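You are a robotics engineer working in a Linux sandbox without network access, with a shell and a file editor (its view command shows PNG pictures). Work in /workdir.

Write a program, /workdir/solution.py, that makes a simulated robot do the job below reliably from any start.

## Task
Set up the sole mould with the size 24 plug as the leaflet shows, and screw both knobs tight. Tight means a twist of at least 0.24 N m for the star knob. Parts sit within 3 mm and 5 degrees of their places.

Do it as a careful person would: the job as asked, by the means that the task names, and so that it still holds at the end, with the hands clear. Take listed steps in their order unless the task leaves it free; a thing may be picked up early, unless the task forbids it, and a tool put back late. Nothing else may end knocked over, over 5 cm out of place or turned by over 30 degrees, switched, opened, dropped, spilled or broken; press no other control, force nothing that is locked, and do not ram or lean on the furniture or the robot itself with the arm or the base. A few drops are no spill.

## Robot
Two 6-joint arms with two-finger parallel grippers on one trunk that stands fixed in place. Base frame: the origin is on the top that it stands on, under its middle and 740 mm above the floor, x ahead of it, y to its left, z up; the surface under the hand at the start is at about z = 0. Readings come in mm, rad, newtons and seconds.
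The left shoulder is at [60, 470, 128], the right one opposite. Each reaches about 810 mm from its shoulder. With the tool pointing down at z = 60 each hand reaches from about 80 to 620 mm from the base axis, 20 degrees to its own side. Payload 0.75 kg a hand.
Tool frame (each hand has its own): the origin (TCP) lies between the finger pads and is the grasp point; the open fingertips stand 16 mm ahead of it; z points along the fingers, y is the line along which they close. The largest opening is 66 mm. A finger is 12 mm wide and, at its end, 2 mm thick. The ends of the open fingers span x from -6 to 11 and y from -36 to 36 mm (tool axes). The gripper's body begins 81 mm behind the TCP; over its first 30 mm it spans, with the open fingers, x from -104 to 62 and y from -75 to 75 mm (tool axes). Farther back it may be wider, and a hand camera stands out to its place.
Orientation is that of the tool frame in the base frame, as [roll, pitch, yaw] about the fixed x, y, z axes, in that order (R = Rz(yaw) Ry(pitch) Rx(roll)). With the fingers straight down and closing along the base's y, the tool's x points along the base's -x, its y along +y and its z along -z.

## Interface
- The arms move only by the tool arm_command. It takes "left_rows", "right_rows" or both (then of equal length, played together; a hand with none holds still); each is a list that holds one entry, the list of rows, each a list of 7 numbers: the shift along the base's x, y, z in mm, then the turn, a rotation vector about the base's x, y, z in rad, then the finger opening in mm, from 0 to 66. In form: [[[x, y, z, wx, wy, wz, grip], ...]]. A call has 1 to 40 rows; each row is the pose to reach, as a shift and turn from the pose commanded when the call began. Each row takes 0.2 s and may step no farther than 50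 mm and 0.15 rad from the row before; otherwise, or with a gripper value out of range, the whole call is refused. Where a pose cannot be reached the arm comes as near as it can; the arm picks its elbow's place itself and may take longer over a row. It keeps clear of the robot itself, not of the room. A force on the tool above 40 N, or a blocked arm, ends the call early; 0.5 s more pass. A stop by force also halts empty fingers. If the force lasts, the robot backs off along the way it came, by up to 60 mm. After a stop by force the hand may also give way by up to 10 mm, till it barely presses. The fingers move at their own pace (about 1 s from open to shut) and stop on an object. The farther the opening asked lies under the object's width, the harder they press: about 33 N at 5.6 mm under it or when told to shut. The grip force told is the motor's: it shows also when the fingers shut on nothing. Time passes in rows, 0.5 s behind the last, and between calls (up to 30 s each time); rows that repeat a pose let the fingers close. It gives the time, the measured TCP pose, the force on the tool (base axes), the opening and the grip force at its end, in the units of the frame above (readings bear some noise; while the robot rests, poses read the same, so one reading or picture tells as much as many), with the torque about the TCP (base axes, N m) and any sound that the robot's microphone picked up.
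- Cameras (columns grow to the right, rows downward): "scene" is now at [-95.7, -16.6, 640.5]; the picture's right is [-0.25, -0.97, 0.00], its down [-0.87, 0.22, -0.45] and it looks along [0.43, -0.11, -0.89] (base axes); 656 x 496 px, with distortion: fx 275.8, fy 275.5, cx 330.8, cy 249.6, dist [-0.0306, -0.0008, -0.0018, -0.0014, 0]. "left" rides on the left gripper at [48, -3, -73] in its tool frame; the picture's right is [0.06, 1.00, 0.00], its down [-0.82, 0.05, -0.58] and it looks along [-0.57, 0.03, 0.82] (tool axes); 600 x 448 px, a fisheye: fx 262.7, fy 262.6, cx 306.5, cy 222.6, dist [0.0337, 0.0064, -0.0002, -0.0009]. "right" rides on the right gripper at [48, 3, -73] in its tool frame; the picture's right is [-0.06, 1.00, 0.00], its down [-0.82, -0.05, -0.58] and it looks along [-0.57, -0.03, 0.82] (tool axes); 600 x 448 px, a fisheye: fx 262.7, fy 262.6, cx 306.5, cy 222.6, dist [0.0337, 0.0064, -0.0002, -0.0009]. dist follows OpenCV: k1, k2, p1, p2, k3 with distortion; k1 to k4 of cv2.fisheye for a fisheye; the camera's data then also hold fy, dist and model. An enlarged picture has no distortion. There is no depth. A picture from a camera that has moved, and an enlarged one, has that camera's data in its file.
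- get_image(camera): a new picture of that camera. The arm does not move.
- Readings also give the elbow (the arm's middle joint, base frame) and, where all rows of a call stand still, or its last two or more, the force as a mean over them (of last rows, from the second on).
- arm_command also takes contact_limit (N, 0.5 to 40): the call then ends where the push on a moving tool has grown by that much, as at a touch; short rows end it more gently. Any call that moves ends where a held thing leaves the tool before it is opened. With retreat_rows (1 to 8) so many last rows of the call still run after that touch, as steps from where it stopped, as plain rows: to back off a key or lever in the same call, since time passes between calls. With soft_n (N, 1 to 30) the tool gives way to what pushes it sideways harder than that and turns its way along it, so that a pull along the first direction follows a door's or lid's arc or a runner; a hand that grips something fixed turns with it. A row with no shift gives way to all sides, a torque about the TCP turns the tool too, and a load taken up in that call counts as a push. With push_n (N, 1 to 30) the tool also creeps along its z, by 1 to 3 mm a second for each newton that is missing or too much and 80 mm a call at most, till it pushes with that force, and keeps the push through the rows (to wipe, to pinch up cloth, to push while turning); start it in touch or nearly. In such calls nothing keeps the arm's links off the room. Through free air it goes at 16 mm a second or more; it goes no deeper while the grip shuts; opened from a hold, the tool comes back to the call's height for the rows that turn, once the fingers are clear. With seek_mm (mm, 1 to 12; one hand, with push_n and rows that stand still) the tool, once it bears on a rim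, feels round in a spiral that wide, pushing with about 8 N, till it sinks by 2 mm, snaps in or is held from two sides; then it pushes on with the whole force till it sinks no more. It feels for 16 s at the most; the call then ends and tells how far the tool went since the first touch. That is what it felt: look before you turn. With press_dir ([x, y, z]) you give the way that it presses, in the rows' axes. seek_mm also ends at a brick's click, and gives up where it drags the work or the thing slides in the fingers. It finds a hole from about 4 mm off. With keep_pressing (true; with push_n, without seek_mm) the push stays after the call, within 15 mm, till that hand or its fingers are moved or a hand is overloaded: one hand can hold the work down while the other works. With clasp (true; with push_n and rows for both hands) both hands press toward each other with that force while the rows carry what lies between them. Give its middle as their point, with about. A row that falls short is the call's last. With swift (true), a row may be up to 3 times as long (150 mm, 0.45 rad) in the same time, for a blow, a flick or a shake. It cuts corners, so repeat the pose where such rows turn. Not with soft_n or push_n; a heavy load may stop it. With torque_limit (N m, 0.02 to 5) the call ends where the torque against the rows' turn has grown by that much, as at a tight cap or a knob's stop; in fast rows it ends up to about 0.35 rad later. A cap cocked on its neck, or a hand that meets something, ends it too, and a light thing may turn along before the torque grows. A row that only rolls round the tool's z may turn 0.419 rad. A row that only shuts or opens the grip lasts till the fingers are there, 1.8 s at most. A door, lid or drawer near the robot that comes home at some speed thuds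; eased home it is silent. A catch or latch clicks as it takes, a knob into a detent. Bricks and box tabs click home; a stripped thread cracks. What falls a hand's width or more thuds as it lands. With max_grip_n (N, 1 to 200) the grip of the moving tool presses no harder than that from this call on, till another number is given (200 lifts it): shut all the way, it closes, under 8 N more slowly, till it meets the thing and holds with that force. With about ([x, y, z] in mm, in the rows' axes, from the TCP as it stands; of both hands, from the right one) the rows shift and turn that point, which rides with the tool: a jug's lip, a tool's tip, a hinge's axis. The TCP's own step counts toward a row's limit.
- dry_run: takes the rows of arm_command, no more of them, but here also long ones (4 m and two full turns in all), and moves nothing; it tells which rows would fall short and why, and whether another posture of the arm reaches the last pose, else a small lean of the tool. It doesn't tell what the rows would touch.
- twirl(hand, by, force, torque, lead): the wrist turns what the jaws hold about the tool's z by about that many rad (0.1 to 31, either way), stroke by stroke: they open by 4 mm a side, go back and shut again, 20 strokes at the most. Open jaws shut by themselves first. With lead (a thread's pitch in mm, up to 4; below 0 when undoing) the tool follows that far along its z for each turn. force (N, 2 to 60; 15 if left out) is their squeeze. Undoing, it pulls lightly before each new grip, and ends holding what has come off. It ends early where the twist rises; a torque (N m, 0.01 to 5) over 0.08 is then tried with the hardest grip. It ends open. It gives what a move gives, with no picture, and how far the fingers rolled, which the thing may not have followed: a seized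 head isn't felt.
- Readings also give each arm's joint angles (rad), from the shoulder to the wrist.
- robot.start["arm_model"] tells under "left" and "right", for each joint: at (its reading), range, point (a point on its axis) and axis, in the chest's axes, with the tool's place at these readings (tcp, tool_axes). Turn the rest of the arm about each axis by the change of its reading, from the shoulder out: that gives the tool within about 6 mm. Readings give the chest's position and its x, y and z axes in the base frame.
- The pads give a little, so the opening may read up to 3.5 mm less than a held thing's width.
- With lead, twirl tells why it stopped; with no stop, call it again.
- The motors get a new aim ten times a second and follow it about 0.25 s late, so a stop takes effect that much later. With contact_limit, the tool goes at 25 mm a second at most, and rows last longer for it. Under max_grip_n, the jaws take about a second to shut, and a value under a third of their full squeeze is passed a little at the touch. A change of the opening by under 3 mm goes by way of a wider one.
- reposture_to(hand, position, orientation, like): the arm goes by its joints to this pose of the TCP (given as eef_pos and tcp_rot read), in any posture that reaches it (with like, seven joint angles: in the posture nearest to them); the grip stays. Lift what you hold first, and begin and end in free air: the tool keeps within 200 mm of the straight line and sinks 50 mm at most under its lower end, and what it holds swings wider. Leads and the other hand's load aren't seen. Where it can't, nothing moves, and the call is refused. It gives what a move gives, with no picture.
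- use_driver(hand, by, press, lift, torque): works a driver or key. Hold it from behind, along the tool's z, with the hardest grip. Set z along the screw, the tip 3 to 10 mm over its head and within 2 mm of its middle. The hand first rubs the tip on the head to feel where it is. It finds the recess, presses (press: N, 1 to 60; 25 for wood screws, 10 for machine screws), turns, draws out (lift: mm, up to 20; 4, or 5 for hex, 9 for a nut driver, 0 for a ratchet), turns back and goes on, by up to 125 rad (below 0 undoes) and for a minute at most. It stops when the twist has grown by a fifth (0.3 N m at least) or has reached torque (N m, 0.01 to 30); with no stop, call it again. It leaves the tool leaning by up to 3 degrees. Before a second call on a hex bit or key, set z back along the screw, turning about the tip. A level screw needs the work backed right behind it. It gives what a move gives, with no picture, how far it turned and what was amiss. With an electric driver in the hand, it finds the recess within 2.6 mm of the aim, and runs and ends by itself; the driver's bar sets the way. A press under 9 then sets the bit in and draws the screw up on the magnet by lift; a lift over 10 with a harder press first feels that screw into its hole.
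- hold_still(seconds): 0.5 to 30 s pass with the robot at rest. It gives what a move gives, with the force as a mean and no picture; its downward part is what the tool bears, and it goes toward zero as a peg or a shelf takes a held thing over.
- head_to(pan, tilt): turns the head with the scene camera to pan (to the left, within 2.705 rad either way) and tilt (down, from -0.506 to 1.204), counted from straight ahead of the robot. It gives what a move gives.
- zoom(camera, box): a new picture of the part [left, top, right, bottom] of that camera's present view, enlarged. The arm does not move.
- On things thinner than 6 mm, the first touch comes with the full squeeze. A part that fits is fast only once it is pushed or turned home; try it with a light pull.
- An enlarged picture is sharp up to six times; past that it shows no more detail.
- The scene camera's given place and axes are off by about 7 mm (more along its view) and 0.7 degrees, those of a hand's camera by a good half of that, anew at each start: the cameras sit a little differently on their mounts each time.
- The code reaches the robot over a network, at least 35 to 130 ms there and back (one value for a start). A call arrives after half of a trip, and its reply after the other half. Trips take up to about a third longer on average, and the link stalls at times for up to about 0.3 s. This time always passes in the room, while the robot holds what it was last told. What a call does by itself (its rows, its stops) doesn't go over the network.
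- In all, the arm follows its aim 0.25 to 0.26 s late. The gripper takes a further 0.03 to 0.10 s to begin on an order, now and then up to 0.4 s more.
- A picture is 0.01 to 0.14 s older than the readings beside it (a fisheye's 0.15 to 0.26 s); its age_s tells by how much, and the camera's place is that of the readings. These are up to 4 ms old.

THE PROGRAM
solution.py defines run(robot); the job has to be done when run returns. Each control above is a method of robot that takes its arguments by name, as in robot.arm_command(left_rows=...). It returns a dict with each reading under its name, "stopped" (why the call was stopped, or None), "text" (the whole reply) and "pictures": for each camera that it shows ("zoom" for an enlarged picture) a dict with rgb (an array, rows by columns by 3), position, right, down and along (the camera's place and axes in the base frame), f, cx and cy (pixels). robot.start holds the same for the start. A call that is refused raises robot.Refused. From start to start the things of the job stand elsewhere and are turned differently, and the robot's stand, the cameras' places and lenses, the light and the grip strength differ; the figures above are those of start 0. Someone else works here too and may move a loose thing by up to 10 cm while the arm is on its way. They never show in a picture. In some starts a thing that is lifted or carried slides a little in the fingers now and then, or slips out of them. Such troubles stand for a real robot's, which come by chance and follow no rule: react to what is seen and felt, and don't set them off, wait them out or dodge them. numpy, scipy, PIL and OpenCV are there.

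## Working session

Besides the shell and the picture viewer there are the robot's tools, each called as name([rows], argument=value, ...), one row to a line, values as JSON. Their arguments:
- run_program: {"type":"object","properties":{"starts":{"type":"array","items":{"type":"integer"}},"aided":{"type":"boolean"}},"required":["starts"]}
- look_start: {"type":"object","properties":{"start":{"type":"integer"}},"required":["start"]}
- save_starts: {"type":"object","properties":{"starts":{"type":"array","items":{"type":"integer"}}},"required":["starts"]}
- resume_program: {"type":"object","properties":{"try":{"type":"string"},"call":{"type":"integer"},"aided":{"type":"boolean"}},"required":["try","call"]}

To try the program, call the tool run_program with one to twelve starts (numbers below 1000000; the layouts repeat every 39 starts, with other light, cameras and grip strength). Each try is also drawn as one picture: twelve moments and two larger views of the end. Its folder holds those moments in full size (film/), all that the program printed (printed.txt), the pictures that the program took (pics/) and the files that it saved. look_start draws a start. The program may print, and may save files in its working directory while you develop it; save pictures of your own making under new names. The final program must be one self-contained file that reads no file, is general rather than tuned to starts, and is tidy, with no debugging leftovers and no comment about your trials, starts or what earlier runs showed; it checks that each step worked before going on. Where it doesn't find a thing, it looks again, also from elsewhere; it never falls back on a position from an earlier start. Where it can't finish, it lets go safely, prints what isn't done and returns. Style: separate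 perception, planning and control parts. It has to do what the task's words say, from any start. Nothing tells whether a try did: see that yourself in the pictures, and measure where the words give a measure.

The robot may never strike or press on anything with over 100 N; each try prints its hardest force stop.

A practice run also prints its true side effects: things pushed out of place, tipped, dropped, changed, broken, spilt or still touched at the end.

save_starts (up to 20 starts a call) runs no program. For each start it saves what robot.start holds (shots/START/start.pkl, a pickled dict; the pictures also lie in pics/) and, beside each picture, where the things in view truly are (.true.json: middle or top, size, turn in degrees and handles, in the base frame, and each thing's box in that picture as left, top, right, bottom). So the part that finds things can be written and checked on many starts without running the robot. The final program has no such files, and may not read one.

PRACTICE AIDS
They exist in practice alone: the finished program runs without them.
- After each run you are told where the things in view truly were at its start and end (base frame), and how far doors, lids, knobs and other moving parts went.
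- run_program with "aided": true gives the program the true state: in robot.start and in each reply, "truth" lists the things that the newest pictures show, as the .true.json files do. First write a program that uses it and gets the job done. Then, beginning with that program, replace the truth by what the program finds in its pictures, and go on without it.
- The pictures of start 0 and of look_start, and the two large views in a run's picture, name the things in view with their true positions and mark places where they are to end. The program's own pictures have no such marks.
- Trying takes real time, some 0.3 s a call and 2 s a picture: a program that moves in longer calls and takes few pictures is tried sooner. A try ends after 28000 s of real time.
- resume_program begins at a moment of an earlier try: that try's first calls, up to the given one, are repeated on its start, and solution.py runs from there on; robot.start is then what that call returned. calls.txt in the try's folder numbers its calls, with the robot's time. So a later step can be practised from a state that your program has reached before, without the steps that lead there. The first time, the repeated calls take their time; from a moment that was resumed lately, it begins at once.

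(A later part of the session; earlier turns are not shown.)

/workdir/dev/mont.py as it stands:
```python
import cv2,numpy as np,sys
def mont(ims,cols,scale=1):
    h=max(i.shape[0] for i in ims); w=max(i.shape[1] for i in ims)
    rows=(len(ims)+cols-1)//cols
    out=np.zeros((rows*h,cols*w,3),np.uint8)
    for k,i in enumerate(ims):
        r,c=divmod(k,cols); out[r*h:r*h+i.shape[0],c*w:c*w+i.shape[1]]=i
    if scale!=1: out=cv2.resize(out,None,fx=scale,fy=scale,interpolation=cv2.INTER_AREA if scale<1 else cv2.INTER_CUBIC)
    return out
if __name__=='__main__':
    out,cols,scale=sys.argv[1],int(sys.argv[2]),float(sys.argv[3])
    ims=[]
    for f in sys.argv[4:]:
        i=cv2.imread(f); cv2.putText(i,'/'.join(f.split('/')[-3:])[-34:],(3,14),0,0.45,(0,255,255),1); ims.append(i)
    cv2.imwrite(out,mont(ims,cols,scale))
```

View /workdir/tmp/m.png

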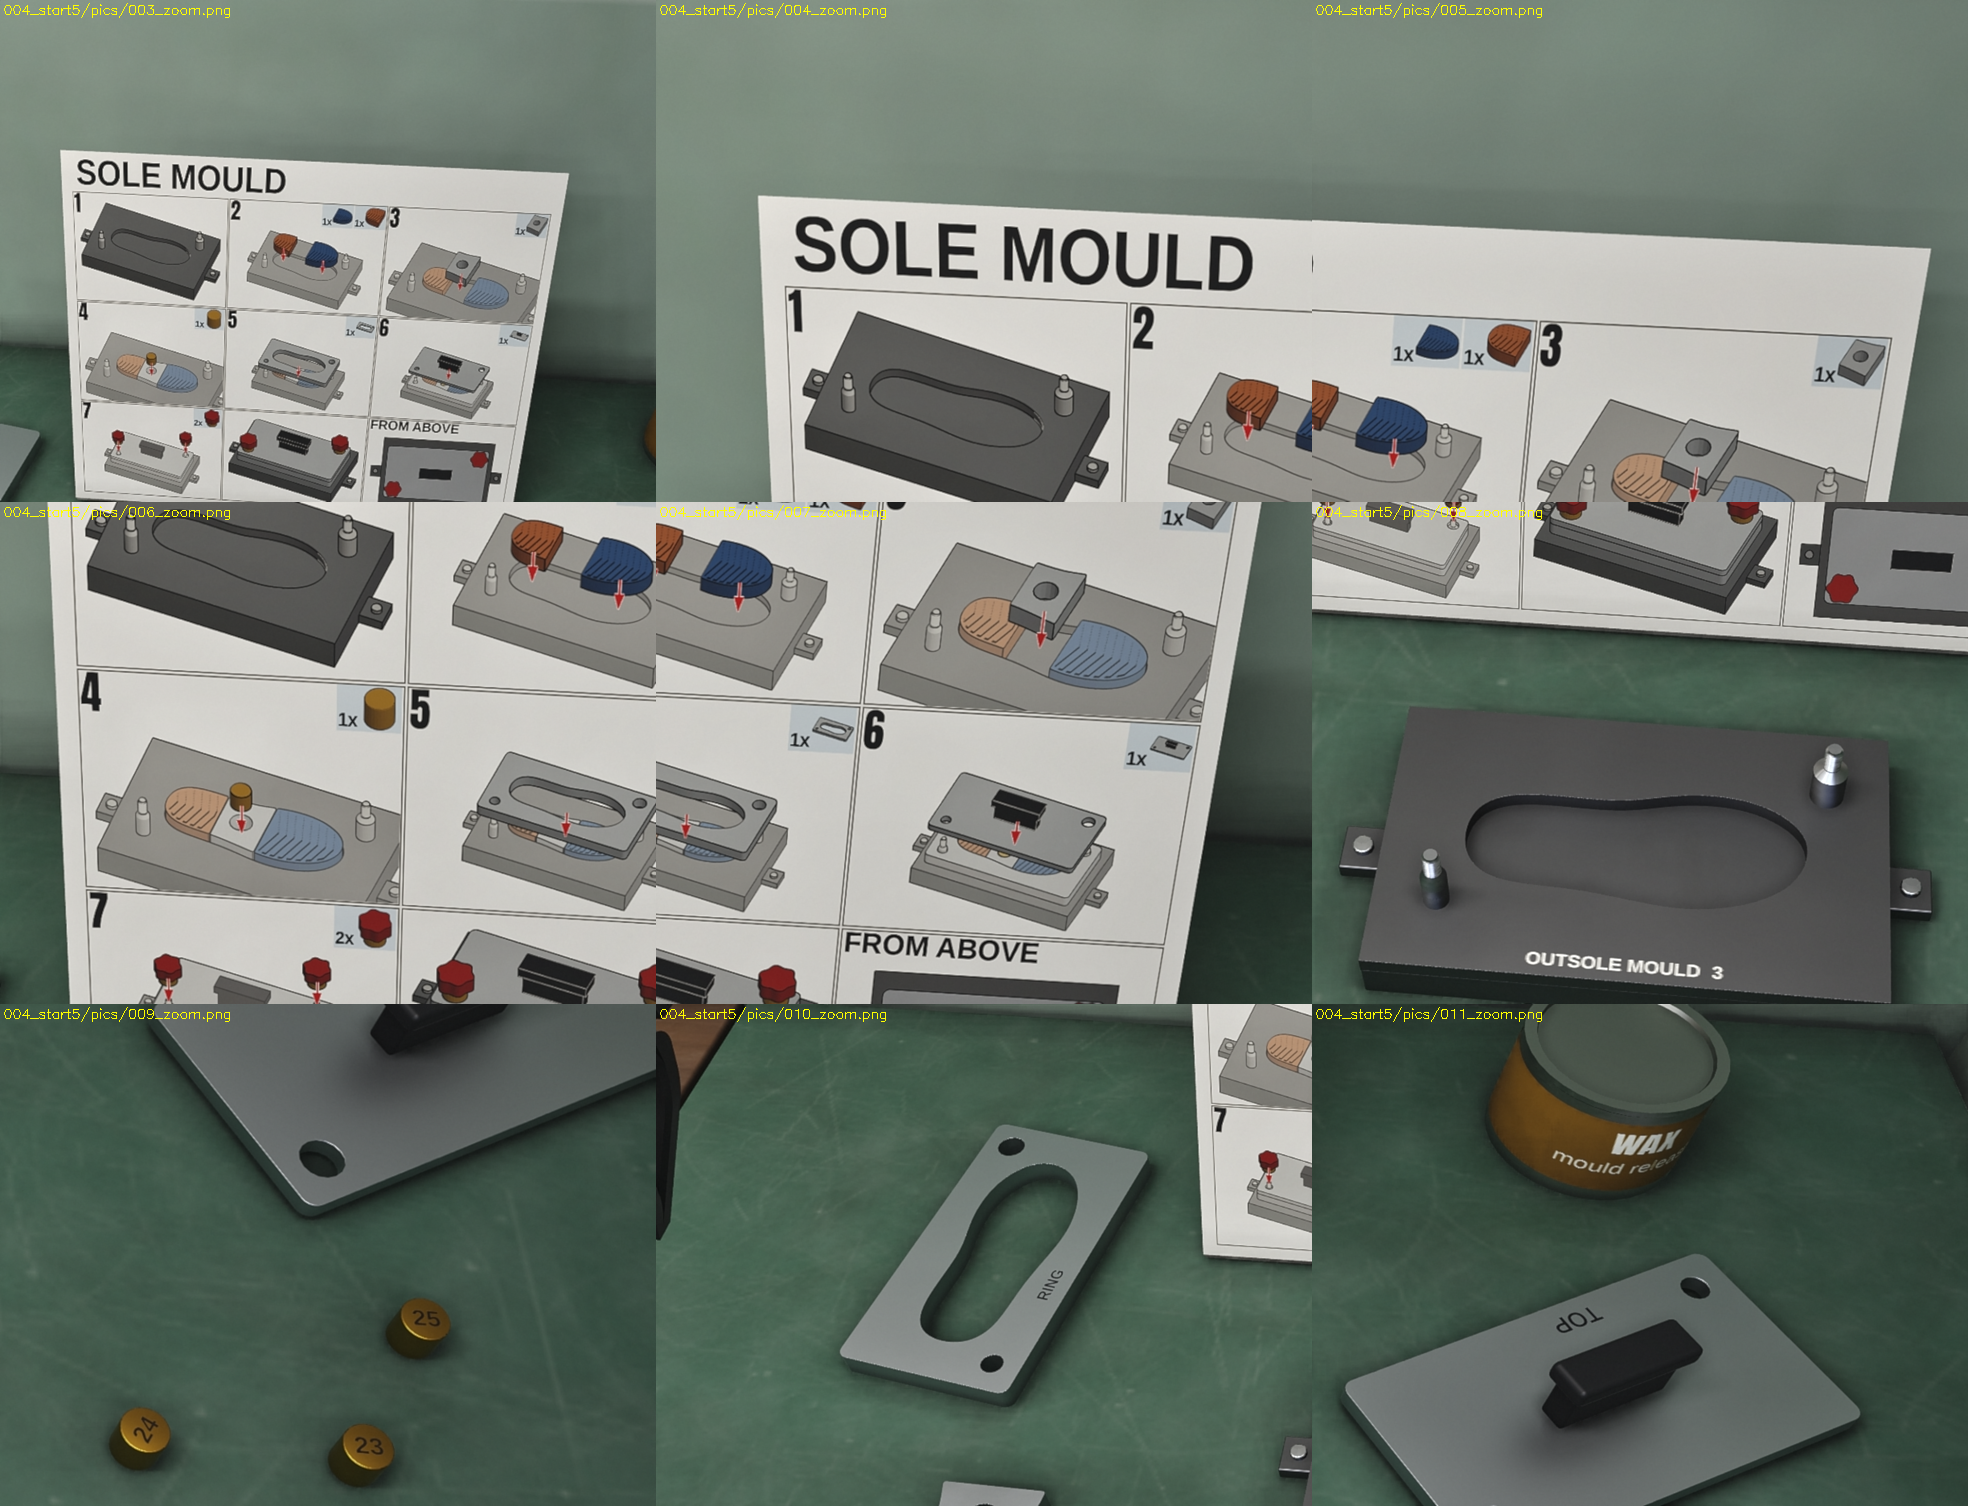

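View /workdir/runs/004_start5/film.png

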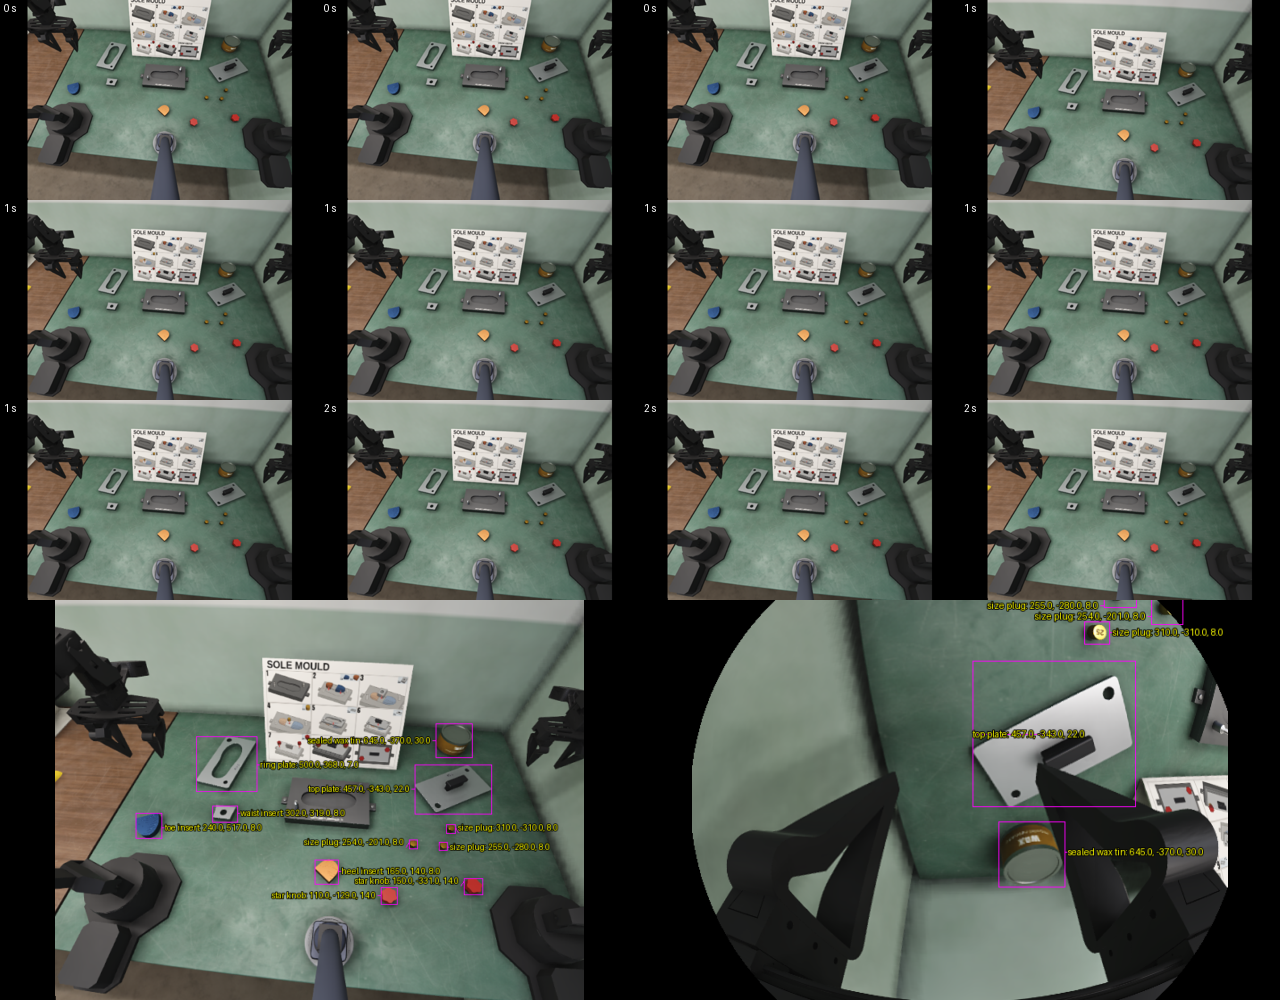

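```bash
cd /workdir; cat > dev/kin.py <<'E'
import numpy as np
from scipy.spatial.transform import Rotation as Rot
def rv(w): return Rot.from_rotvec(w).as_matrix()
def lg(R): return Rot.from_matrix(R).as_rotvec()
def T_(R,p):
    T=np.eye(4);T[:3,:3]=R;T[:3,3]=p;return T
def inv(T): return T_(T[:3,:3].T,-T[:3,:3].T@T[:3,3])
def down(yaw):
    "tool x points along azimuth yaw"
    c,s=np.cos(yaw),np.sin(yaw)
    return np.array([[c,s,0],[s,-c,0],[0,0,-1.]])
def pose(r,h): return T_(Rot.from_euler('xyz',r[h+'_tcp_rot']).as_matrix(),r[h+'_eef_pos'])
class Arm:
    def __init__(s,start,h):
        m=start['arm_model'][h]; k=[0,1,3,4,5,6]; s.k=k
        s.q0=np.array(m['at'])[k]; s.rng=np.array(m['range'])[k]
        s.p=np.array(m['point'])[k]+np.array(start['chest position']); a=np.array(m['axis'])[k]; s.a=a/np.linalg.norm(a,axis=1)[:,None]
        s.T0=T_(Rot.from_matrix(np.array(m['tool_axes']).T).as_matrix(),np.array(m['tcp'])+start['chest position'])
    def fk(s,q,full=False):
        T=np.eye(4);P=[];A=[]
        for i in range(6):
            P.append(T[:3,:3]@s.p[i]+T[:3,3]);A.append(T[:3,:3]@s.a[i])
            R=rv(s.a[i]*(q[i]-s.q0[i]));T=T@T_(R,s.p[i]-R@s.p[i])
        T=T@s.T0
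        return (T,np.array(P),np.array(A)) if full else T
E
cat > dev/exp.py <<'E'
import sys,time,pickle
sys.path.insert(0,'/workdir/dev')
from kin import *
class X:
    def __init__(s,robot):
        s.r=robot; s.last=robot.start; s.log=[]; s.grip={'left':66,'right':66}
    def rec(s,tag,r):
        s.log.append((tag,{k:(v if k!='pictures' else {c:{a:b for a,b in p.items() if a!='rgb'} for c,p in v.items()}) for k,v in r.items()}))
        if 'left_eef_pos' in r: s.last=r
        return r
    def rel(s,h,d,w=(0,0,0),grip=None,step=40,hold=0,**k):
        if grip is not None: s.grip[h]=grip
        d=np.array(d,float);w=np.array(w,float)
        n=int(max(1,np.ceil(np.linalg.norm(d)/step),np.ceil(np.linalg.norm(w)/0.14)))
        rows=[[*(d*i/n),*(w*i/n),s.grip[h]] for i in range(1,n+1)]
        rows+=[rows[-1]]*hold
        return s.rec(('rel',h,d,w),s.r.arm_command(**{h+'_rows':[[list(map(float,r)) for r in rows]]},**k))
    def go(s,h,T,it=1,**k):
        for i in range(it):
            C=pose(s.last,h); r=s.rel(h,T[:3,3]-C[:3,3],lg(T[:3,:3]@C[:3,:3].T),**k)
            C=pose(s.last,h); print(h,'err',np.round(C[:3,3]-T[:3,3],1),np.round(np.degrees(lg(C[:3,:3]@T[:3,:3].T)),2),r['stopped'],r[h+'_force'],r['time_s'],list(r.get('pictures',{})))
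        return r
    def save(s): pickle.dump(s.log,open('log.pkl','wb'))
E
cat > solution.py <<'E'
import numpy as np
from scipy.spatial.transform import Rotation as Rot
E
cat dev/kin.py dev/exp.py | grep -v "sys.path\|from kin" > solution.py; cat >> solution.py <<'E'
def run(robot):
    x=X(robot); h='right'; A=Arm(robot.start,h)
    t=time.time()
    r=x.go(h,T_(down(np.pi),[330,-60,200]),it=4); print(r['text'],time.time()-t)
    print(A.fk(np.array(r['right_joint angles'])[A.k]),pose(r,h))
    r=x.rec('img',robot.get_image(camera=h)); print(r.keys())
    r=x.go(h,T_(down(np.pi),[380,0,110]),it=5)
    r=x.rec('img',robot.get_image(camera=h))
    for box in ([150,0,450,224],[0,0,600,448],[200,100,400,250]):
        r=x.rec('zoom',robot.zoom(camera=h,box=box)); print(r['text'],{k:(v if k!='rgb' else v.shape) for k,v in r['pictures']['zoom'].items()})
    r=x.go(h,T_(down(-np.pi/2),[370,-10,110]),it=5)
    r=x.rec('img',robot.get_image(camera=h))
    r=x.rel(h,[0,0,0],grip=0)
    print(r['text'])
    r=x.rec('img',robot.get_image(camera=h))
    r=x.rec('img',robot.get_image(camera='scene'))
    x.save()
E
```

```text
(no output)
```

run_program(starts=[5], aided=true)

```text
start 5: the program ran to its end; ended at 18 s after 23 calls; force stops 0; side effects: none; picture: runs/005_start5/film.png
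truly, at the start (base frame, mm): heel insert middle [165.0, 14.0, 8.0], turned 140.0 degrees; waist insert middle [302.0, 319.0, 8.0], turned -2.0 degrees; toe insert middle [240.0, 517.0, 8.0], turned -157.0 degrees; size plug middle [254.0, -201.0, 8.0], turned -30.0 degrees; ring plate middle [500.0, 368.0, 7.0], turned -10.0 degrees; top plate middle [457.0, -343.0, 22.0], turned 119.0 degrees; star knob middle [110.0, -129.0, 14.0], turned -53.0 degrees; star knob middle [150.0, -331.0, 14.0], turned 159.0 degrees; size plug middle [310.0, -310.0, 8.0], turned -90.0 degrees; size plug middle [255.0, -280.0, 8.0], turned -90.0 degrees; sealed wax tin middle [645.0, -370.0, 30.0], turned -78.0 degrees
truly, at the end (base frame, mm): heel insert middle [165.0, 14.0, 8.0], turned 140.0 degrees; waist insert middle [302.0, 319.0, 8.0], turned -2.0 degrees; toe insert middle [240.0, 517.0, 8.0], turned -157.0 degrees; size plug middle [254.0, -201.0, 8.0], turned -30.0 degrees; ring plate middle [500.0, 368.0, 7.0], turned -10.0 degrees; top plate middle [457.0, -343.0, 22.0], turned 119.0 degrees; star knob middle [110.0, -129.0, 14.0], turned -53.0 degrees; star knob middle [150.0, -331.0, 14.0], turned 159.0 degrees; mould leaflet middle [612.0, 35.0, 133.0], turned -90.0 degrees; size plug middle [255.0, -280.0, 8.0], turned -90.0 degrees; size plug middle [310.0, -310.0, 8.0], turned -90.0 degrees
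 0.21] None [-4.5, -6.3, -2.3] 6.7 []
right err [ 1.1  2.  -0.6] [ 0.32  0.11 -0.02] None [-4.8, -6.6, -2.0] 7.5 []
right err [ 1.   1.4 -0.8] [ 0.21  0.23 -0.02] None [0.0, -0.1, -0.2] 8.3 []
right err [ 0.5 -1.5 -8.5] [-0.78  0.4  -0.09] None [5.3, 6.6, 1.8] 9.1 []
right err [ 1.  -1.7 -8.4] [-0.89  0.29 -0.09] None [2.0, 2.1, -1.6] 9.8 []
1.36 times; it has an f, cx and cy of its own {'position': array([333.6,   2.6, 175. ]), 'right': array([ 0.0614,  0.998 , -0.0155]), 'down': array([ 0.819 , -0.0415,  0.5723]), 'along': array([ 0.5705, -0.0478, -0.8199]), 'f': 356.0, 'cx': 316.8, 'cy': 524.2, 'age_s': 0.17, 'rgb': (600, 600, 3)}
0.53 times; it has an f, cx and cy of its own {'position': array([333.6,   2.6, 175. ]), 'right': array([ 0.0614,  0.998 , -0.0154]), 'down': array([ 0.819 , -0.0416,  0.5723]), 'along': array([ 0.5706, -0.0477, -0.8199]), 'f': 139.9, 'cx': 299.8, 'cy': 299.8, 'age_s': 0.183, 'rgb': (600, 600, 3)}
2.67 times; it has an f, cx and cy of its own {'position': array([333.6,   2.6, 175.1]), 'right': array([ 0.0614,  0.998 , -0.0153]), 'down': array([ 0.8189, -0.0416,  0.5724]), 'along': array([ 0.5706, -0.0477, -0.8198]), 'f': 701.4, 'cx': 321.3, 'cy': 446.4, 'age_s': 0.163, 'rgb': (600, 600, 3)}
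right err [-0.8  1.7  5.3] [-0.46  3.7  -0.03] None [0.5, 0.4, -1.1] 13.2 []
right err [ 0.8 -0.8 -1.3] [-0.    0.38  0.1 ] None [5.0, 8.2, 0.6] 13.9 []
right err [ 1.  -1.  -0.9] [-0.    0.09  0.22] None [4.8, 7.7, -0.2] 14.7 []
right err [-0.5  0.2 -0.8] [-0.11 -0.09 -0.3 ] None [4.6, 5.4, 1.1] 15.5 []
right err [-0.3  0.4  1.3] [-0.   -0.21 -0.01] None [-0.2, -0.1, -3.1] 16.2 []
time_s: 17.9
left_eef_pos: [274.4, 397.0, 277.1]
left_tcp_rot: [3.138, -0.014, -3.14]
left_force: [0.1, -0.8, 0.1]
left_mean force: [0.34, -0.68, 0.13]
left_wrist_torque: [0.03, 0.02, 0.02]
left_gripper_width: 65.9
left_gripper_force: 0.0
left_joint angles: [0.326, -0.414, 0.0, 1.817, 0.002, 1.754, 0.328]
left_elbow: [-3.0, 491.1, 427.0]
right_eef_pos: [369.7, -9.3, 111.9]
right_tcp_rot: [-3.138, 0.002, -1.571]
right_force: [0.2, 0.2, -2.8]
right_mean force: [-0.53, -0.61, -1.8]
right_wrist_torque: [0.1, -0.1, 0.04]
right_gripper_width: 0.0
right_gripper_force: 20.5
right_joint angles: [0.979, 0.789, 0.0, 0.733, -0.003, 1.618, -0.592]
right_elbow: [202.0, -258.0, 297.0]
right joints allow a turn about the tool's z of: [3.665, -2.443]
chest position: [-0.0, -0.0, 128.0]
chest axes: [[1.0, 0.0, 0.0], [0.0, 1.0, 0.0], [0.0, 0.0, 1.0]]
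head pan, tilt: [0.084, 1.107]
```

```bash
cd /workdir; d=$(ls -d runs/* | tail -1); echo $d; cat $d/printed.txt; ls $d $d/pics | tr '\n' ' '; cat $d/calls.txt | cut -c1-150 | head -30
```

```text
runs/005_start5
right err [-1.4  0.  -3.4] [-1.01 -0.    0.32] None [-3.0, -3.3, -0.7] 2.9 []
right err [ 1.1  0.4 -3.1] [-0.49 -0.11  0.03] None [-0.3, -0.3, -0.3] 3.8 []
right err [ 0.8  0.1 -3. ] [-0.49  0.11 -0.09] None [-0.7, -0.4, -1.3] 4.7 []
right err [ 1.   0.3 -2.9] [-0.32  0.23 -0.32] None [3.4, 4.7, 0.8] 5.5 []
time_s: 5.5
left_eef_pos: [274.6, 396.9, 277.2]
left_tcp_rot: [3.138, -0.014, -3.142]
left_force: [-0.4, -0.7, -0.9]
left_wrist_torque: [0.0, 0.0, 0.01]
left_gripper_width: 65.9
left_gripper_force: 0.0
left_joint angles: [0.328, -0.414, 0.0, 1.817, 0.0, 1.754, 0.328]
left_elbow: [-3.0, 491.1, 427.0]
right_eef_pos: [331.0, -59.7, 197.1]
right_tcp_rot: [-3.136, -0.004, 3.136]
right_force: [3.4, 4.7, 0.8]
right_wrist_torque: [-0.16, 0.07, 0.0]
right_gripper_width: 65.9
right_gripper_force: 0.0
right_joint angles: [0.988, 0.494, 0.0, 0.967, 0.0, 1.688, 0.991]
right_elbow: [167.2, -307.1, 364.0]
right joints allow a turn about the tool's z of: [1.92, -4.014]
chest position: [-0.0, -0.0, 128.0]
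chest axes: [[1.0, 0.0, 0.0], [0.0, 1.0, 0.0], [0.0, 0.0, 1.0]]
head pan, tilt: [0.084, 1.107] 2.1572513580322266
[[-9.99987413e-01  3.79467725e-03 -3.28243746e-03  3.30602989e+02]
 [ 3.81501455e-03  9.99973429e-01 -6.21187898e-03 -5.96711297e+01]
 [ 3.25877817e-03 -6.22432334e-03 -9.99975319e-01  1.97011052e+02]
 [ 0.00000000e+00  0.00000000e+00  0.00000000e+00  1.00000000e+00]] [[-9.99976361e-01  5.57016689e-03 -4.03114167e-03  3.31000000e+02]
 [ 5.59257969e-03  9.99968848e-01 -5.57016689e-03 -5.97000000e+01]
 [ 3.99998933e-03 -5.59257969e-03 -9.99976361e-01  1.97100000e+02]
 [ 0.00000000e+00  0.00000000e+00  0.00000000e+00  1.00000000e+00]]
dict_keys(['stopped', 'text', 'taken', 'truth', 'pictures'])
right err [-4.8 -3.2 10. ] [ 1.01 -0.69  0.21] None [-4.5, -6.3, -2.3] 6.7 []
right err [ 1.1  2.  -0.6] [ 0.32  0.11 -0.02] None [-4.8, -6.6, -2.0] 7.5 []
right err [ 1.   1.4 -0.8] [ 0.21  0.23 -0.02] None [0.0, -0.1, -0.2] 8.3 []
right err [ 0.5 -1.5 -8.5] [-0.78  0.4  -0.09] None [5.3, 6.6, 1.8] 9.1 []
right err [ 1.  -1.7 -8.4] [-0.89  0.29 -0.09] None [2.0, 2.1, -1.6] 9.8 []
1.36 times; it has an f, cx and cy of its own {'position': array([333.6,   2.6, 175. ]), 'right': array([ 0.0614,  0.998 , -0.0155]), 'down': array([ 0.819 , -0.0415,  0.5723]), 'along': array([ 0.5705, -0.0478, -0.8199]), 'f': 356.0, 'cx': 316.8, 'cy': 524.2, 'age_s': 0.17, 'rgb': (600, 600, 3)}
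0.53 times; it has an f, cx and cy of its own {'position': array([333.6,   2.6, 175. ]), 'right': array([ 0.0614,  0.998 , -0.0154]), 'down': array([ 0.819 , -0.0416,  0.5723]), 'along': array([ 0.5706, -0.0477, -0.8199]), 'f': 139.9, 'cx': 299.8, 'cy': 299.8, 'age_s': 0.183, 'rgb': (600, 600, 3)}
2.67 times; it has an f, cx and cy of its own {'position': array([333.6,   2.6, 175.1]), 'right': array([ 0.0614,  0.998 , -0.0153]), 'down': array([ 0.8189, -0.0416,  0.5724]), 'along': array([ 0.5706, -0.0477, -0.8198]), 'f': 701.4, 'cx': 321.3, 'cy': 446.4, 'age_s': 0.163, 'rgb': (600, 600, 3)}
right err [-0.8  1.7  5.3] [-0.46  3.7  -0.03] None [0.5, 0.4, -1.1] 13.2 []
right err [ 0.8 -0.8 -1.3] [-0.    0.38  0.1 ] None [5.0, 8.2, 0.6] 13.9 []
right err [ 1.  -1.  -0.9] [-0.    0.09  0.22] None [4.8, 7.7, -0.2] 14.7 []
right err [-0.5  0.2 -0.8] [-0.11 -0.09 -0.3 ] None [4.6, 5.4, 1.1] 15.5 []
right err [-0.3  0.4  1.3] [-0.   -0.21 -0.01] None [-0.2, -0.1, -3.1] 16.2 []
time_s: 17.9
left_eef_pos: [274.4, 397.0, 277.1]
left_tcp_rot: [3.138, -0.014, -3.14]
left_force: [0.1, -0.8, 0.1]
left_mean force: [0.34, -0.68, 0.13]
left_wrist_torque: [0.03, 0.02, 0.02]
left_gripper_width: 65.9
left_gripper_force: 0.0
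left_joint angles: [0.326, -0.414, 0.0, 1.817, 0.002, 1.754, 0.328]
left_elbow: [-3.0, 491.1, 427.0]
right_eef_pos: [369.7, -9.3, 111.9]
right_tcp_rot: [-3.138, 0.002, -1.571]
right_force: [0.2, 0.2, -2.8]
right_mean force: [-0.53, -0.61, -1.8]
right_wrist_torque: [0.1, -0.1, 0.04]
right_gripper_width: 0.0
right_gripper_force: 20.5
right_joint angles: [0.979, 0.789, 0.0, 0.733, -0.003, 1.618, -0.592]
right_elbow: [202.0, -258.0, 297.0]
right joints allow a turn about the tool's z of: [3.665, -2.443]
chest position: [-0.0, -0.0, 128.0]
chest axes: [[1.0, 0.0, 0.0], [0.0, 1.0, 0.0], [0.0, 0.0, 1.0]]
head pan, tilt: [0.084, 1.107]
runs/005_start5: calls.txt film film.png log.pkl pics printed.txt solution.py  runs/005_start5/pics: 000_left.json 000_left.png 000_right.json 000_right.png 000_scene.json 000_scene.png 006_right.json 006_right.png 012_right.json 012_right.png 013_zoom.json 013_zoom.png 014_zoom.json 014_zoom.png 015_zoom.json 015_zoom.png 022_right.json 022_right.png 024_right.json 024_right.png 025_scene.json 025_scene.png 1 2.9 s arm_command
2 3.8 s arm_command
3 4.7 s arm_command
4 5.5 s arm_command
5 5.5 s get_image
6 6.7 s arm_command
7 7.5 s arm_command
8 8.3 s arm_command
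9 9.1 s arm_command
10 9.8 s arm_command
11 9.9 s get_image
12 10.0 s zoom
13 10.1 s zoom
14 10.2 s zoom
15 13.2 s arm_command
16 13.9 s arm_command
17 14.7 s arm_command
18 15.5 s arm_command
19 16.2 s arm_command
20 16.3 s get_image
21 17.9 s arm_command
22 18.0 s get_image
23 18.0 s get_image
```

```bash
cd /workdir; d=runs/005_start5/pics; python3 dev/mont.py tmp/m.png 3 1 $d/006_right.png $d/012_right.png $d/013_zoom.png $d/022_right.png $d/024_right.png $d/025_scene.png
```

```text
(no output)
```

View /workdir/tmp/m.png

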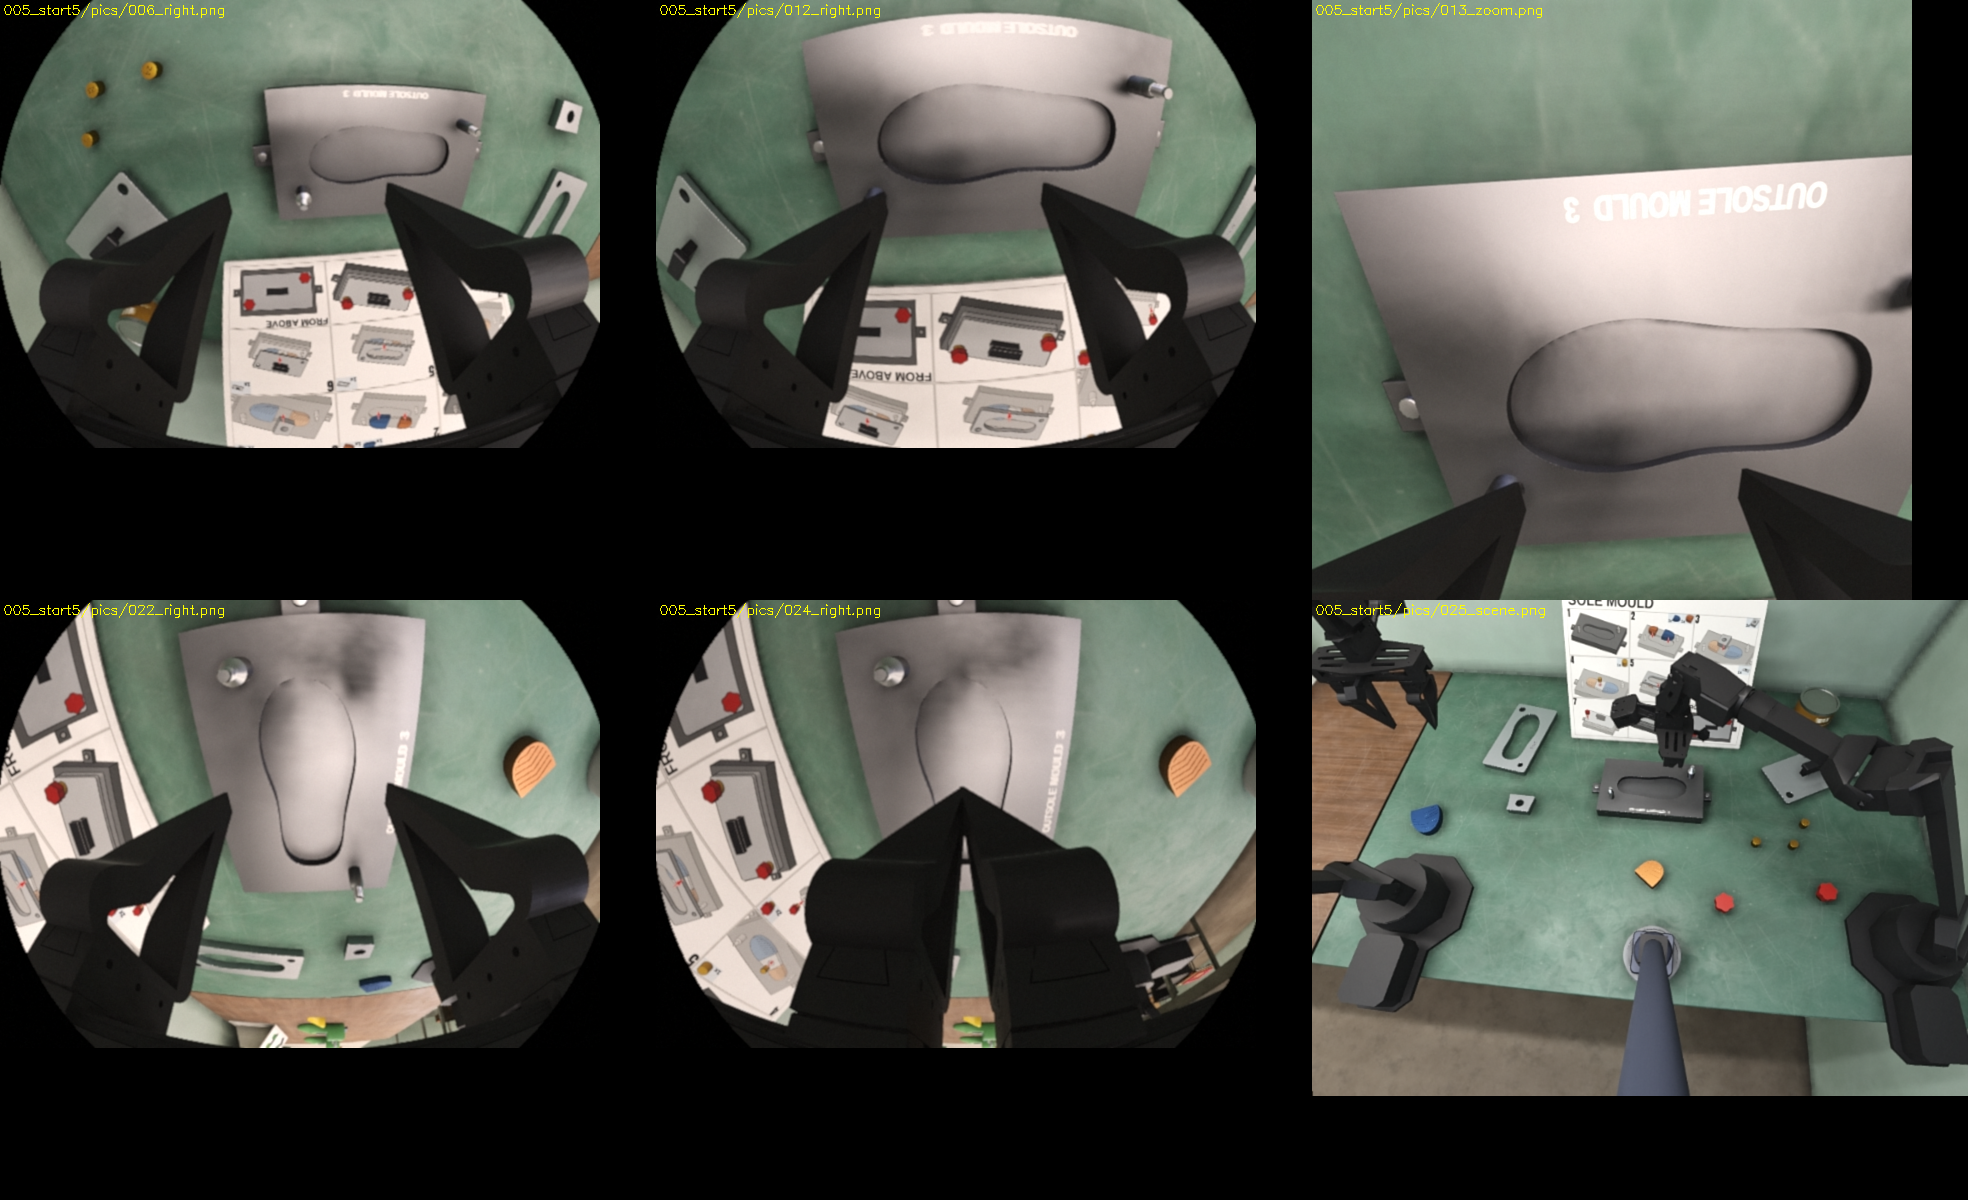

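```bash
cd /workdir; cat > dev/cam.py <<'E'
import numpy as np, cv2
class Cam:
    def __init__(s,p):
        s.p=p; s.T=np.eye(4); R=np.array([p['right'],p['down'],p['along']],float).T
        U,_,V=np.linalg.svd(R); s.T[:3,:3]=U@V; s.T[:3,3]=p['position']
        s.f=np.array([p['f'],p.get('fy',p['f'])]); s.c=np.array([p['cx'],p['cy']]); s.model=p.get('model'); s.k=p.get('dist'); s.rgb=p.get('rgb')
    def pix(s,P):
        P=np.asarray(P,float); x,y,z=P[...,0],P[...,1],P[...,2]
        if s.model=='fisheye':
            r=np.hypot(x,y)+1e-9; t=np.arctan2(r,z); t2=t*t;k=s.k
            g=t*(1+t2*(k[0]+t2*(k[1]+t2*(k[2]+t2*k[3]))))/r
            u,v=x*g,y*g
        else:
            z=np.maximum(z,1e-3);u,v=x/z,y/z
            if s.model=='radial':
                k=s.k;r2=u*u+v*v;g=1+r2*(k[0]+r2*(k[1]+r2*k[4]))
                u,v=u*g+2*k[2]*u*v+k[3]*(r2+2*u*u),v*g+k[2]*(r2+2*v*v)+2*k[3]*u*v
        return np.stack([u,v],-1)*s.f+s.c
    def proj(s,P,T=None):
        T=s.T if T is None else T
        return s.pix((np.asarray(P,float)-T[:3,3])@T[:3,:3])
    def ray(s,uv):
        uv=np.asarray(uv,float).reshape(-1,2); d=(uv-s.c)/s.f
        if s.model=='fisheye':
            r=np.linalg.norm(d,axis=1)+1e-9;t=r.copy();k=s.k
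            for i in range(8):
                t2=t*t;t=r/(1+t2*(k[0]+t2*(k[1]+t2*(k[2]+t2*k[3]))))
            return np.c_[d*(np.sin(t)/r)[:,None],np.cos(t)]
        P=np.c_[d,np.ones(len(d))]
        if s.model=='radial':
            for i in range(8): P[:,:2]+=(uv-s.pix(P))/s.f
        return P
    def on(s,uv,z,T=None):
        T=s.T if T is None else T
        d=s.ray(uv)@T[:3,:3].T
        return T[:3,3]+d*((z-T[2,3])/d[:,2])[:,None]
def load(f):
    import json
    p=json.load(open(f.replace('.png','.json'))); p['rgb']=cv2.imread(f)[:,:,::-1].copy(); return Cam(p)
E
cat > dev/mk.sh <<'E'
#!/bin/bash
cd /workdir; cat dev/kin.py dev/cam.py dev/exp.py $1 | grep -v "sys.path\|from kin" > solution.py
E
chmod +x dev/mk.sh; cat > dev/e2.py <<'E'
def run(robot):
    x=X(robot)
    for h,sg in (('left',1),('right',-1)):
        C=pose(x.last,h); C[2,3]=330; x.go(h,C)
        x.go(h,T_(down(np.pi),[300,sg*500,330]))
    robot.head_to(pan=0,tilt=1.0)
    r=x.rec('img',robot.get_image(camera='scene')); cam=Cam(r['pictures']['scene'])
    th=r['truth']; pl=[t for t in th if t['name']=='size plug' and t['yaw']==-90]; pl.sort(key=lambda t:t['centre'][0]); m=np.array(pl[0]['centre'])+[115,310,20]
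    def z(P,rad):
        P=np.array(P,float);c=cam.proj(P); w=max(55,rad*cam.f[0]/((P-cam.T[:3,3])@cam.T[:3,2])); 
        x.rec(('zoom',P),robot.zoom(camera='scene',box=[int(c[0]-w),int(c[1]-w*.756),int(c[0]+w),int(c[1]+w*.756)]))
    z(m,160);z(m+[0,70,0],10);z(m+[0,-70,0],10)
    for t in th:
        if t['name'].split()[0] in('heel','toe','waist','size','star','ring','top'): z(t['centre'],max(t['size'])*.75)
    x.save()
E
dev/mk.sh dev/e2.py
```

```text
(no output)
```

run_program(starts=[9,10,3], aided=true)

```text
start 9: the program ran to its end; ended at 10 s after 19 calls; force stops 0; side effects: none; picture: runs/006_start9/film.png
truly, at the start (base frame, mm): heel insert middle [159.0, 135.0, 8.0], turned -58.0 degrees; waist insert middle [163.0, 2.0, 8.0], turned 43.0 degrees; toe insert middle [433.0, 373.0, 8.0], turned 70.0 degrees; size plug middle [374.0, -308.0, 8.0], turned -8.0 degrees; ring plate middle [381.0, 199.0, 7.0], turned 176.0 degrees; top plate middle [127.0, -221.0, 22.0], turned 135.0 degrees; star knob middle [477.0, -24.0, 14.0], turned -69.0 degrees; star knob middle [298.0, -482.0, 14.0], turned 150.0 degrees; mould leaflet middle [634.0, -70.0, 133.0], turned -90.0 degrees; size plug middle [255.0, -380.0, 8.0], turned -90.0 degrees
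truly, at the end (base frame, mm): heel insert middle [159.0, 135.0, 8.0], turned -58.0 degrees; waist insert middle [163.0, 2.0, 8.0], turned 43.0 degrees; toe insert middle [433.0, 373.0, 8.0], turned 70.0 degrees; size plug middle [374.0, -308.0, 8.0], turned -8.0 degrees; ring plate middle [381.0, 199.0, 7.0], turned 176.0 degrees; top plate middle [127.0, -221.0, 22.0], turned 135.0 degrees; star knob middle [477.0, -24.0, 14.0], turned -69.0 degrees; star knob middle [298.0, -482.0, 14.0], turned 150.0 degrees; size plug middle [310.0, -410.0, 8.0], turned -90.0 degrees; size plug middle [255.0, -380.0, 8.0], turned -90.0 degrees
left err [-1.9  0.3 -0.5] [-0.17 -0.17  0.06] None [-3.8, 1.4, -2.6] 1.0 []
left err [ 4.7 -2.1  2.1] [-0.09  0.29  0.09] None [2.4, -0.1, 3.9] 2.6 []
right err [  0.   -0.1 -95.2] [-0.11 -0.    0.  ] None [0.5, 0.5, 0.8] 3.4 []
right err [-2.2 -1.7  6.6] [ 0.61  0.29 -0.21] None [-2.4, 0.8, -3.0] 6.8 []

start 10: the program ran to its end; ended at 9 s after 19 calls; force stops 0; side effects: none; picture: runs/006_start10/film.png
truly, at the start (base frame, mm): heel insert middle [60.0, 107.0, 8.0], turned 16.0 degrees; waist insert middle [234.0, 52.0, 8.0], turned -128.0 degrees; toe insert middle [305.0, 245.0, 8.0], turned -80.0 degrees; size plug middle [466.0, -361.0, 8.0], turned 7.0 degrees; ring plate middle [429.0, 187.0, 7.0], turned -97.0 degrees; top plate middle [175.0, -158.0, 22.0], turned -95.0 degrees; star knob middle [286.0, -322.0, 14.0], turned 117.0 degrees; star knob middle [467.0, -505.0, 14.0], turned 66.0 degrees; mould leaflet middle [630.0, -90.0, 133.0], turned -91.0 degrees; size plug middle [255.0, -380.0, 8.0], turned -90.0 degrees; size plug middle [310.0, -410.0, 8.0], turned -90.0 degrees
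truly, at the end (base frame, mm): heel insert middle [60.0, 107.0, 8.0], turned 16.0 degrees; waist insert middle [234.0, 52.0, 8.0], turned -128.0 degrees; toe insert middle [305.0, 245.0, 8.0], turned -80.0 degrees; size plug middle [466.0, -361.0, 8.0], turned 7.0 degrees; ring plate middle [429.0, 187.0, 7.0], turned -97.0 degrees; top plate middle [175.0, -158.0, 22.0], turned -95.0 degrees; star knob middle [286.0, -322.0, 14.0], turned 117.0 degrees; star knob middle [467.0, -505.0, 14.0], turned 66.0 degrees; size plug middle [310.0, -410.0, 8.0], turned -90.0 degrees; size plug middle [255.0, -380.0, 8.0], turned -90.0 degrees
left err [-1.3  0.9 -0.3] [-0.11 -0.11  0.  ] None [-2.3, 3.5, -3.5] 1.0 []
left err [ 3.4 -0.1  1.3] [-0.72  0.4   0.32] None [2.1, 0.1, 1.8] 3.1 []
right err [  0.4   1.4 -13.3] [ 0.69 -0.4  -0.  ] None [-2.5, -4.4, -4.1] 4.1 []
right err [-2.8 -2.5  4. ] [ 0.49  0.51 -0.21] None [-1.7, -0.4, -3.8] 6.9 []

start 3: the program ran to its end; ended at 10 s after 19 calls; force stops 0; side effects: none; picture: runs/006_start3/film.png
truly, at the start (base frame, mm): heel insert middle [137.0, -94.0, 8.0], turned 144.0 degrees; waist insert middle [215.0, -42.0, 8.0], turned 172.0 degrees; toe insert middle [267.0, 187.0, 8.0], turned 67.0 degrees; size plug middle [91.0, -347.0, 8.0], turned 2.0 degrees; ring plate middle [291.0, 376.0, 7.0], turned -25.0 degrees; top plate middle [406.0, -382.0, 22.0], turned -143.0 degrees; star knob middle [371.0, -219.0, 14.0], turned -77.0 degrees; star knob middle [97.0, -218.0, 14.0], turned -69.0 degrees; mould leaflet middle [525.0, 38.0, 133.0], turned -90.0 degrees; size plug middle [205.0, -330.0, 8.0], turned -90.0 degrees; size plug middle [260.0, -360.0, 8.0], turned -90.0 degrees
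truly, at the end (base frame, mm): heel insert middle [137.0, -94.0, 8.0], turned 144.0 degrees; waist insert middle [215.0, -42.0, 8.0], turned 172.0 degrees; toe insert middle [267.0, 187.0, 8.0], turned 67.0 degrees; size plug middle [91.0, -347.0, 8.0], turned 2.0 degrees; ring plate middle [291.0, 376.0, 7.0], turned -25.0 degrees; top plate middle [406.0, -382.0, 22.0], turned -143.0 degrees; star knob middle [371.0, -219.0, 14.0], turned -77.0 degrees; star knob middle [97.0, -218.0, 14.0], turned -69.0 degrees; size plug middle [260.0, -360.0, 8.0], turned -90.0 degrees; size plug middle [205.0, -330.0, 8.0], turned -90.0 degrees; sealed wax tin middle [595.0, -420.0, 30.0], turned -78.0 degrees
left err [ 1.9 -1.2  0.6] [0. 0. 0.] None [-3.8, 2.9, -2.7] 1.3 []
left err [ 0.6  1.3 -0.5] [-0.32  0.11  0.38] None [3.8, 0.4, 2.0] 3.3 []
right err [ -0.8  -0.5 -40. ] [ 0.57 -0.28 -0.  ] None [-2.0, -2.0, 0.0] 4.4 []
right err [ 1.8 -1.6 -2.3] [ 0.49  0.8  -0.03] None [1.2, -0.7, -1.5] 7.4 []
```

```bash
cd /workdir; ls runs; d=$(ls -d runs/*start9 | tail -1);  python3 dev/mont.py tmp/m.png 3 1 $(ls $d/pics/*zoom.png | head -12)
```

```text
002_start1
004_start5
005_start5
006_start10
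006_start3
006_start9
```

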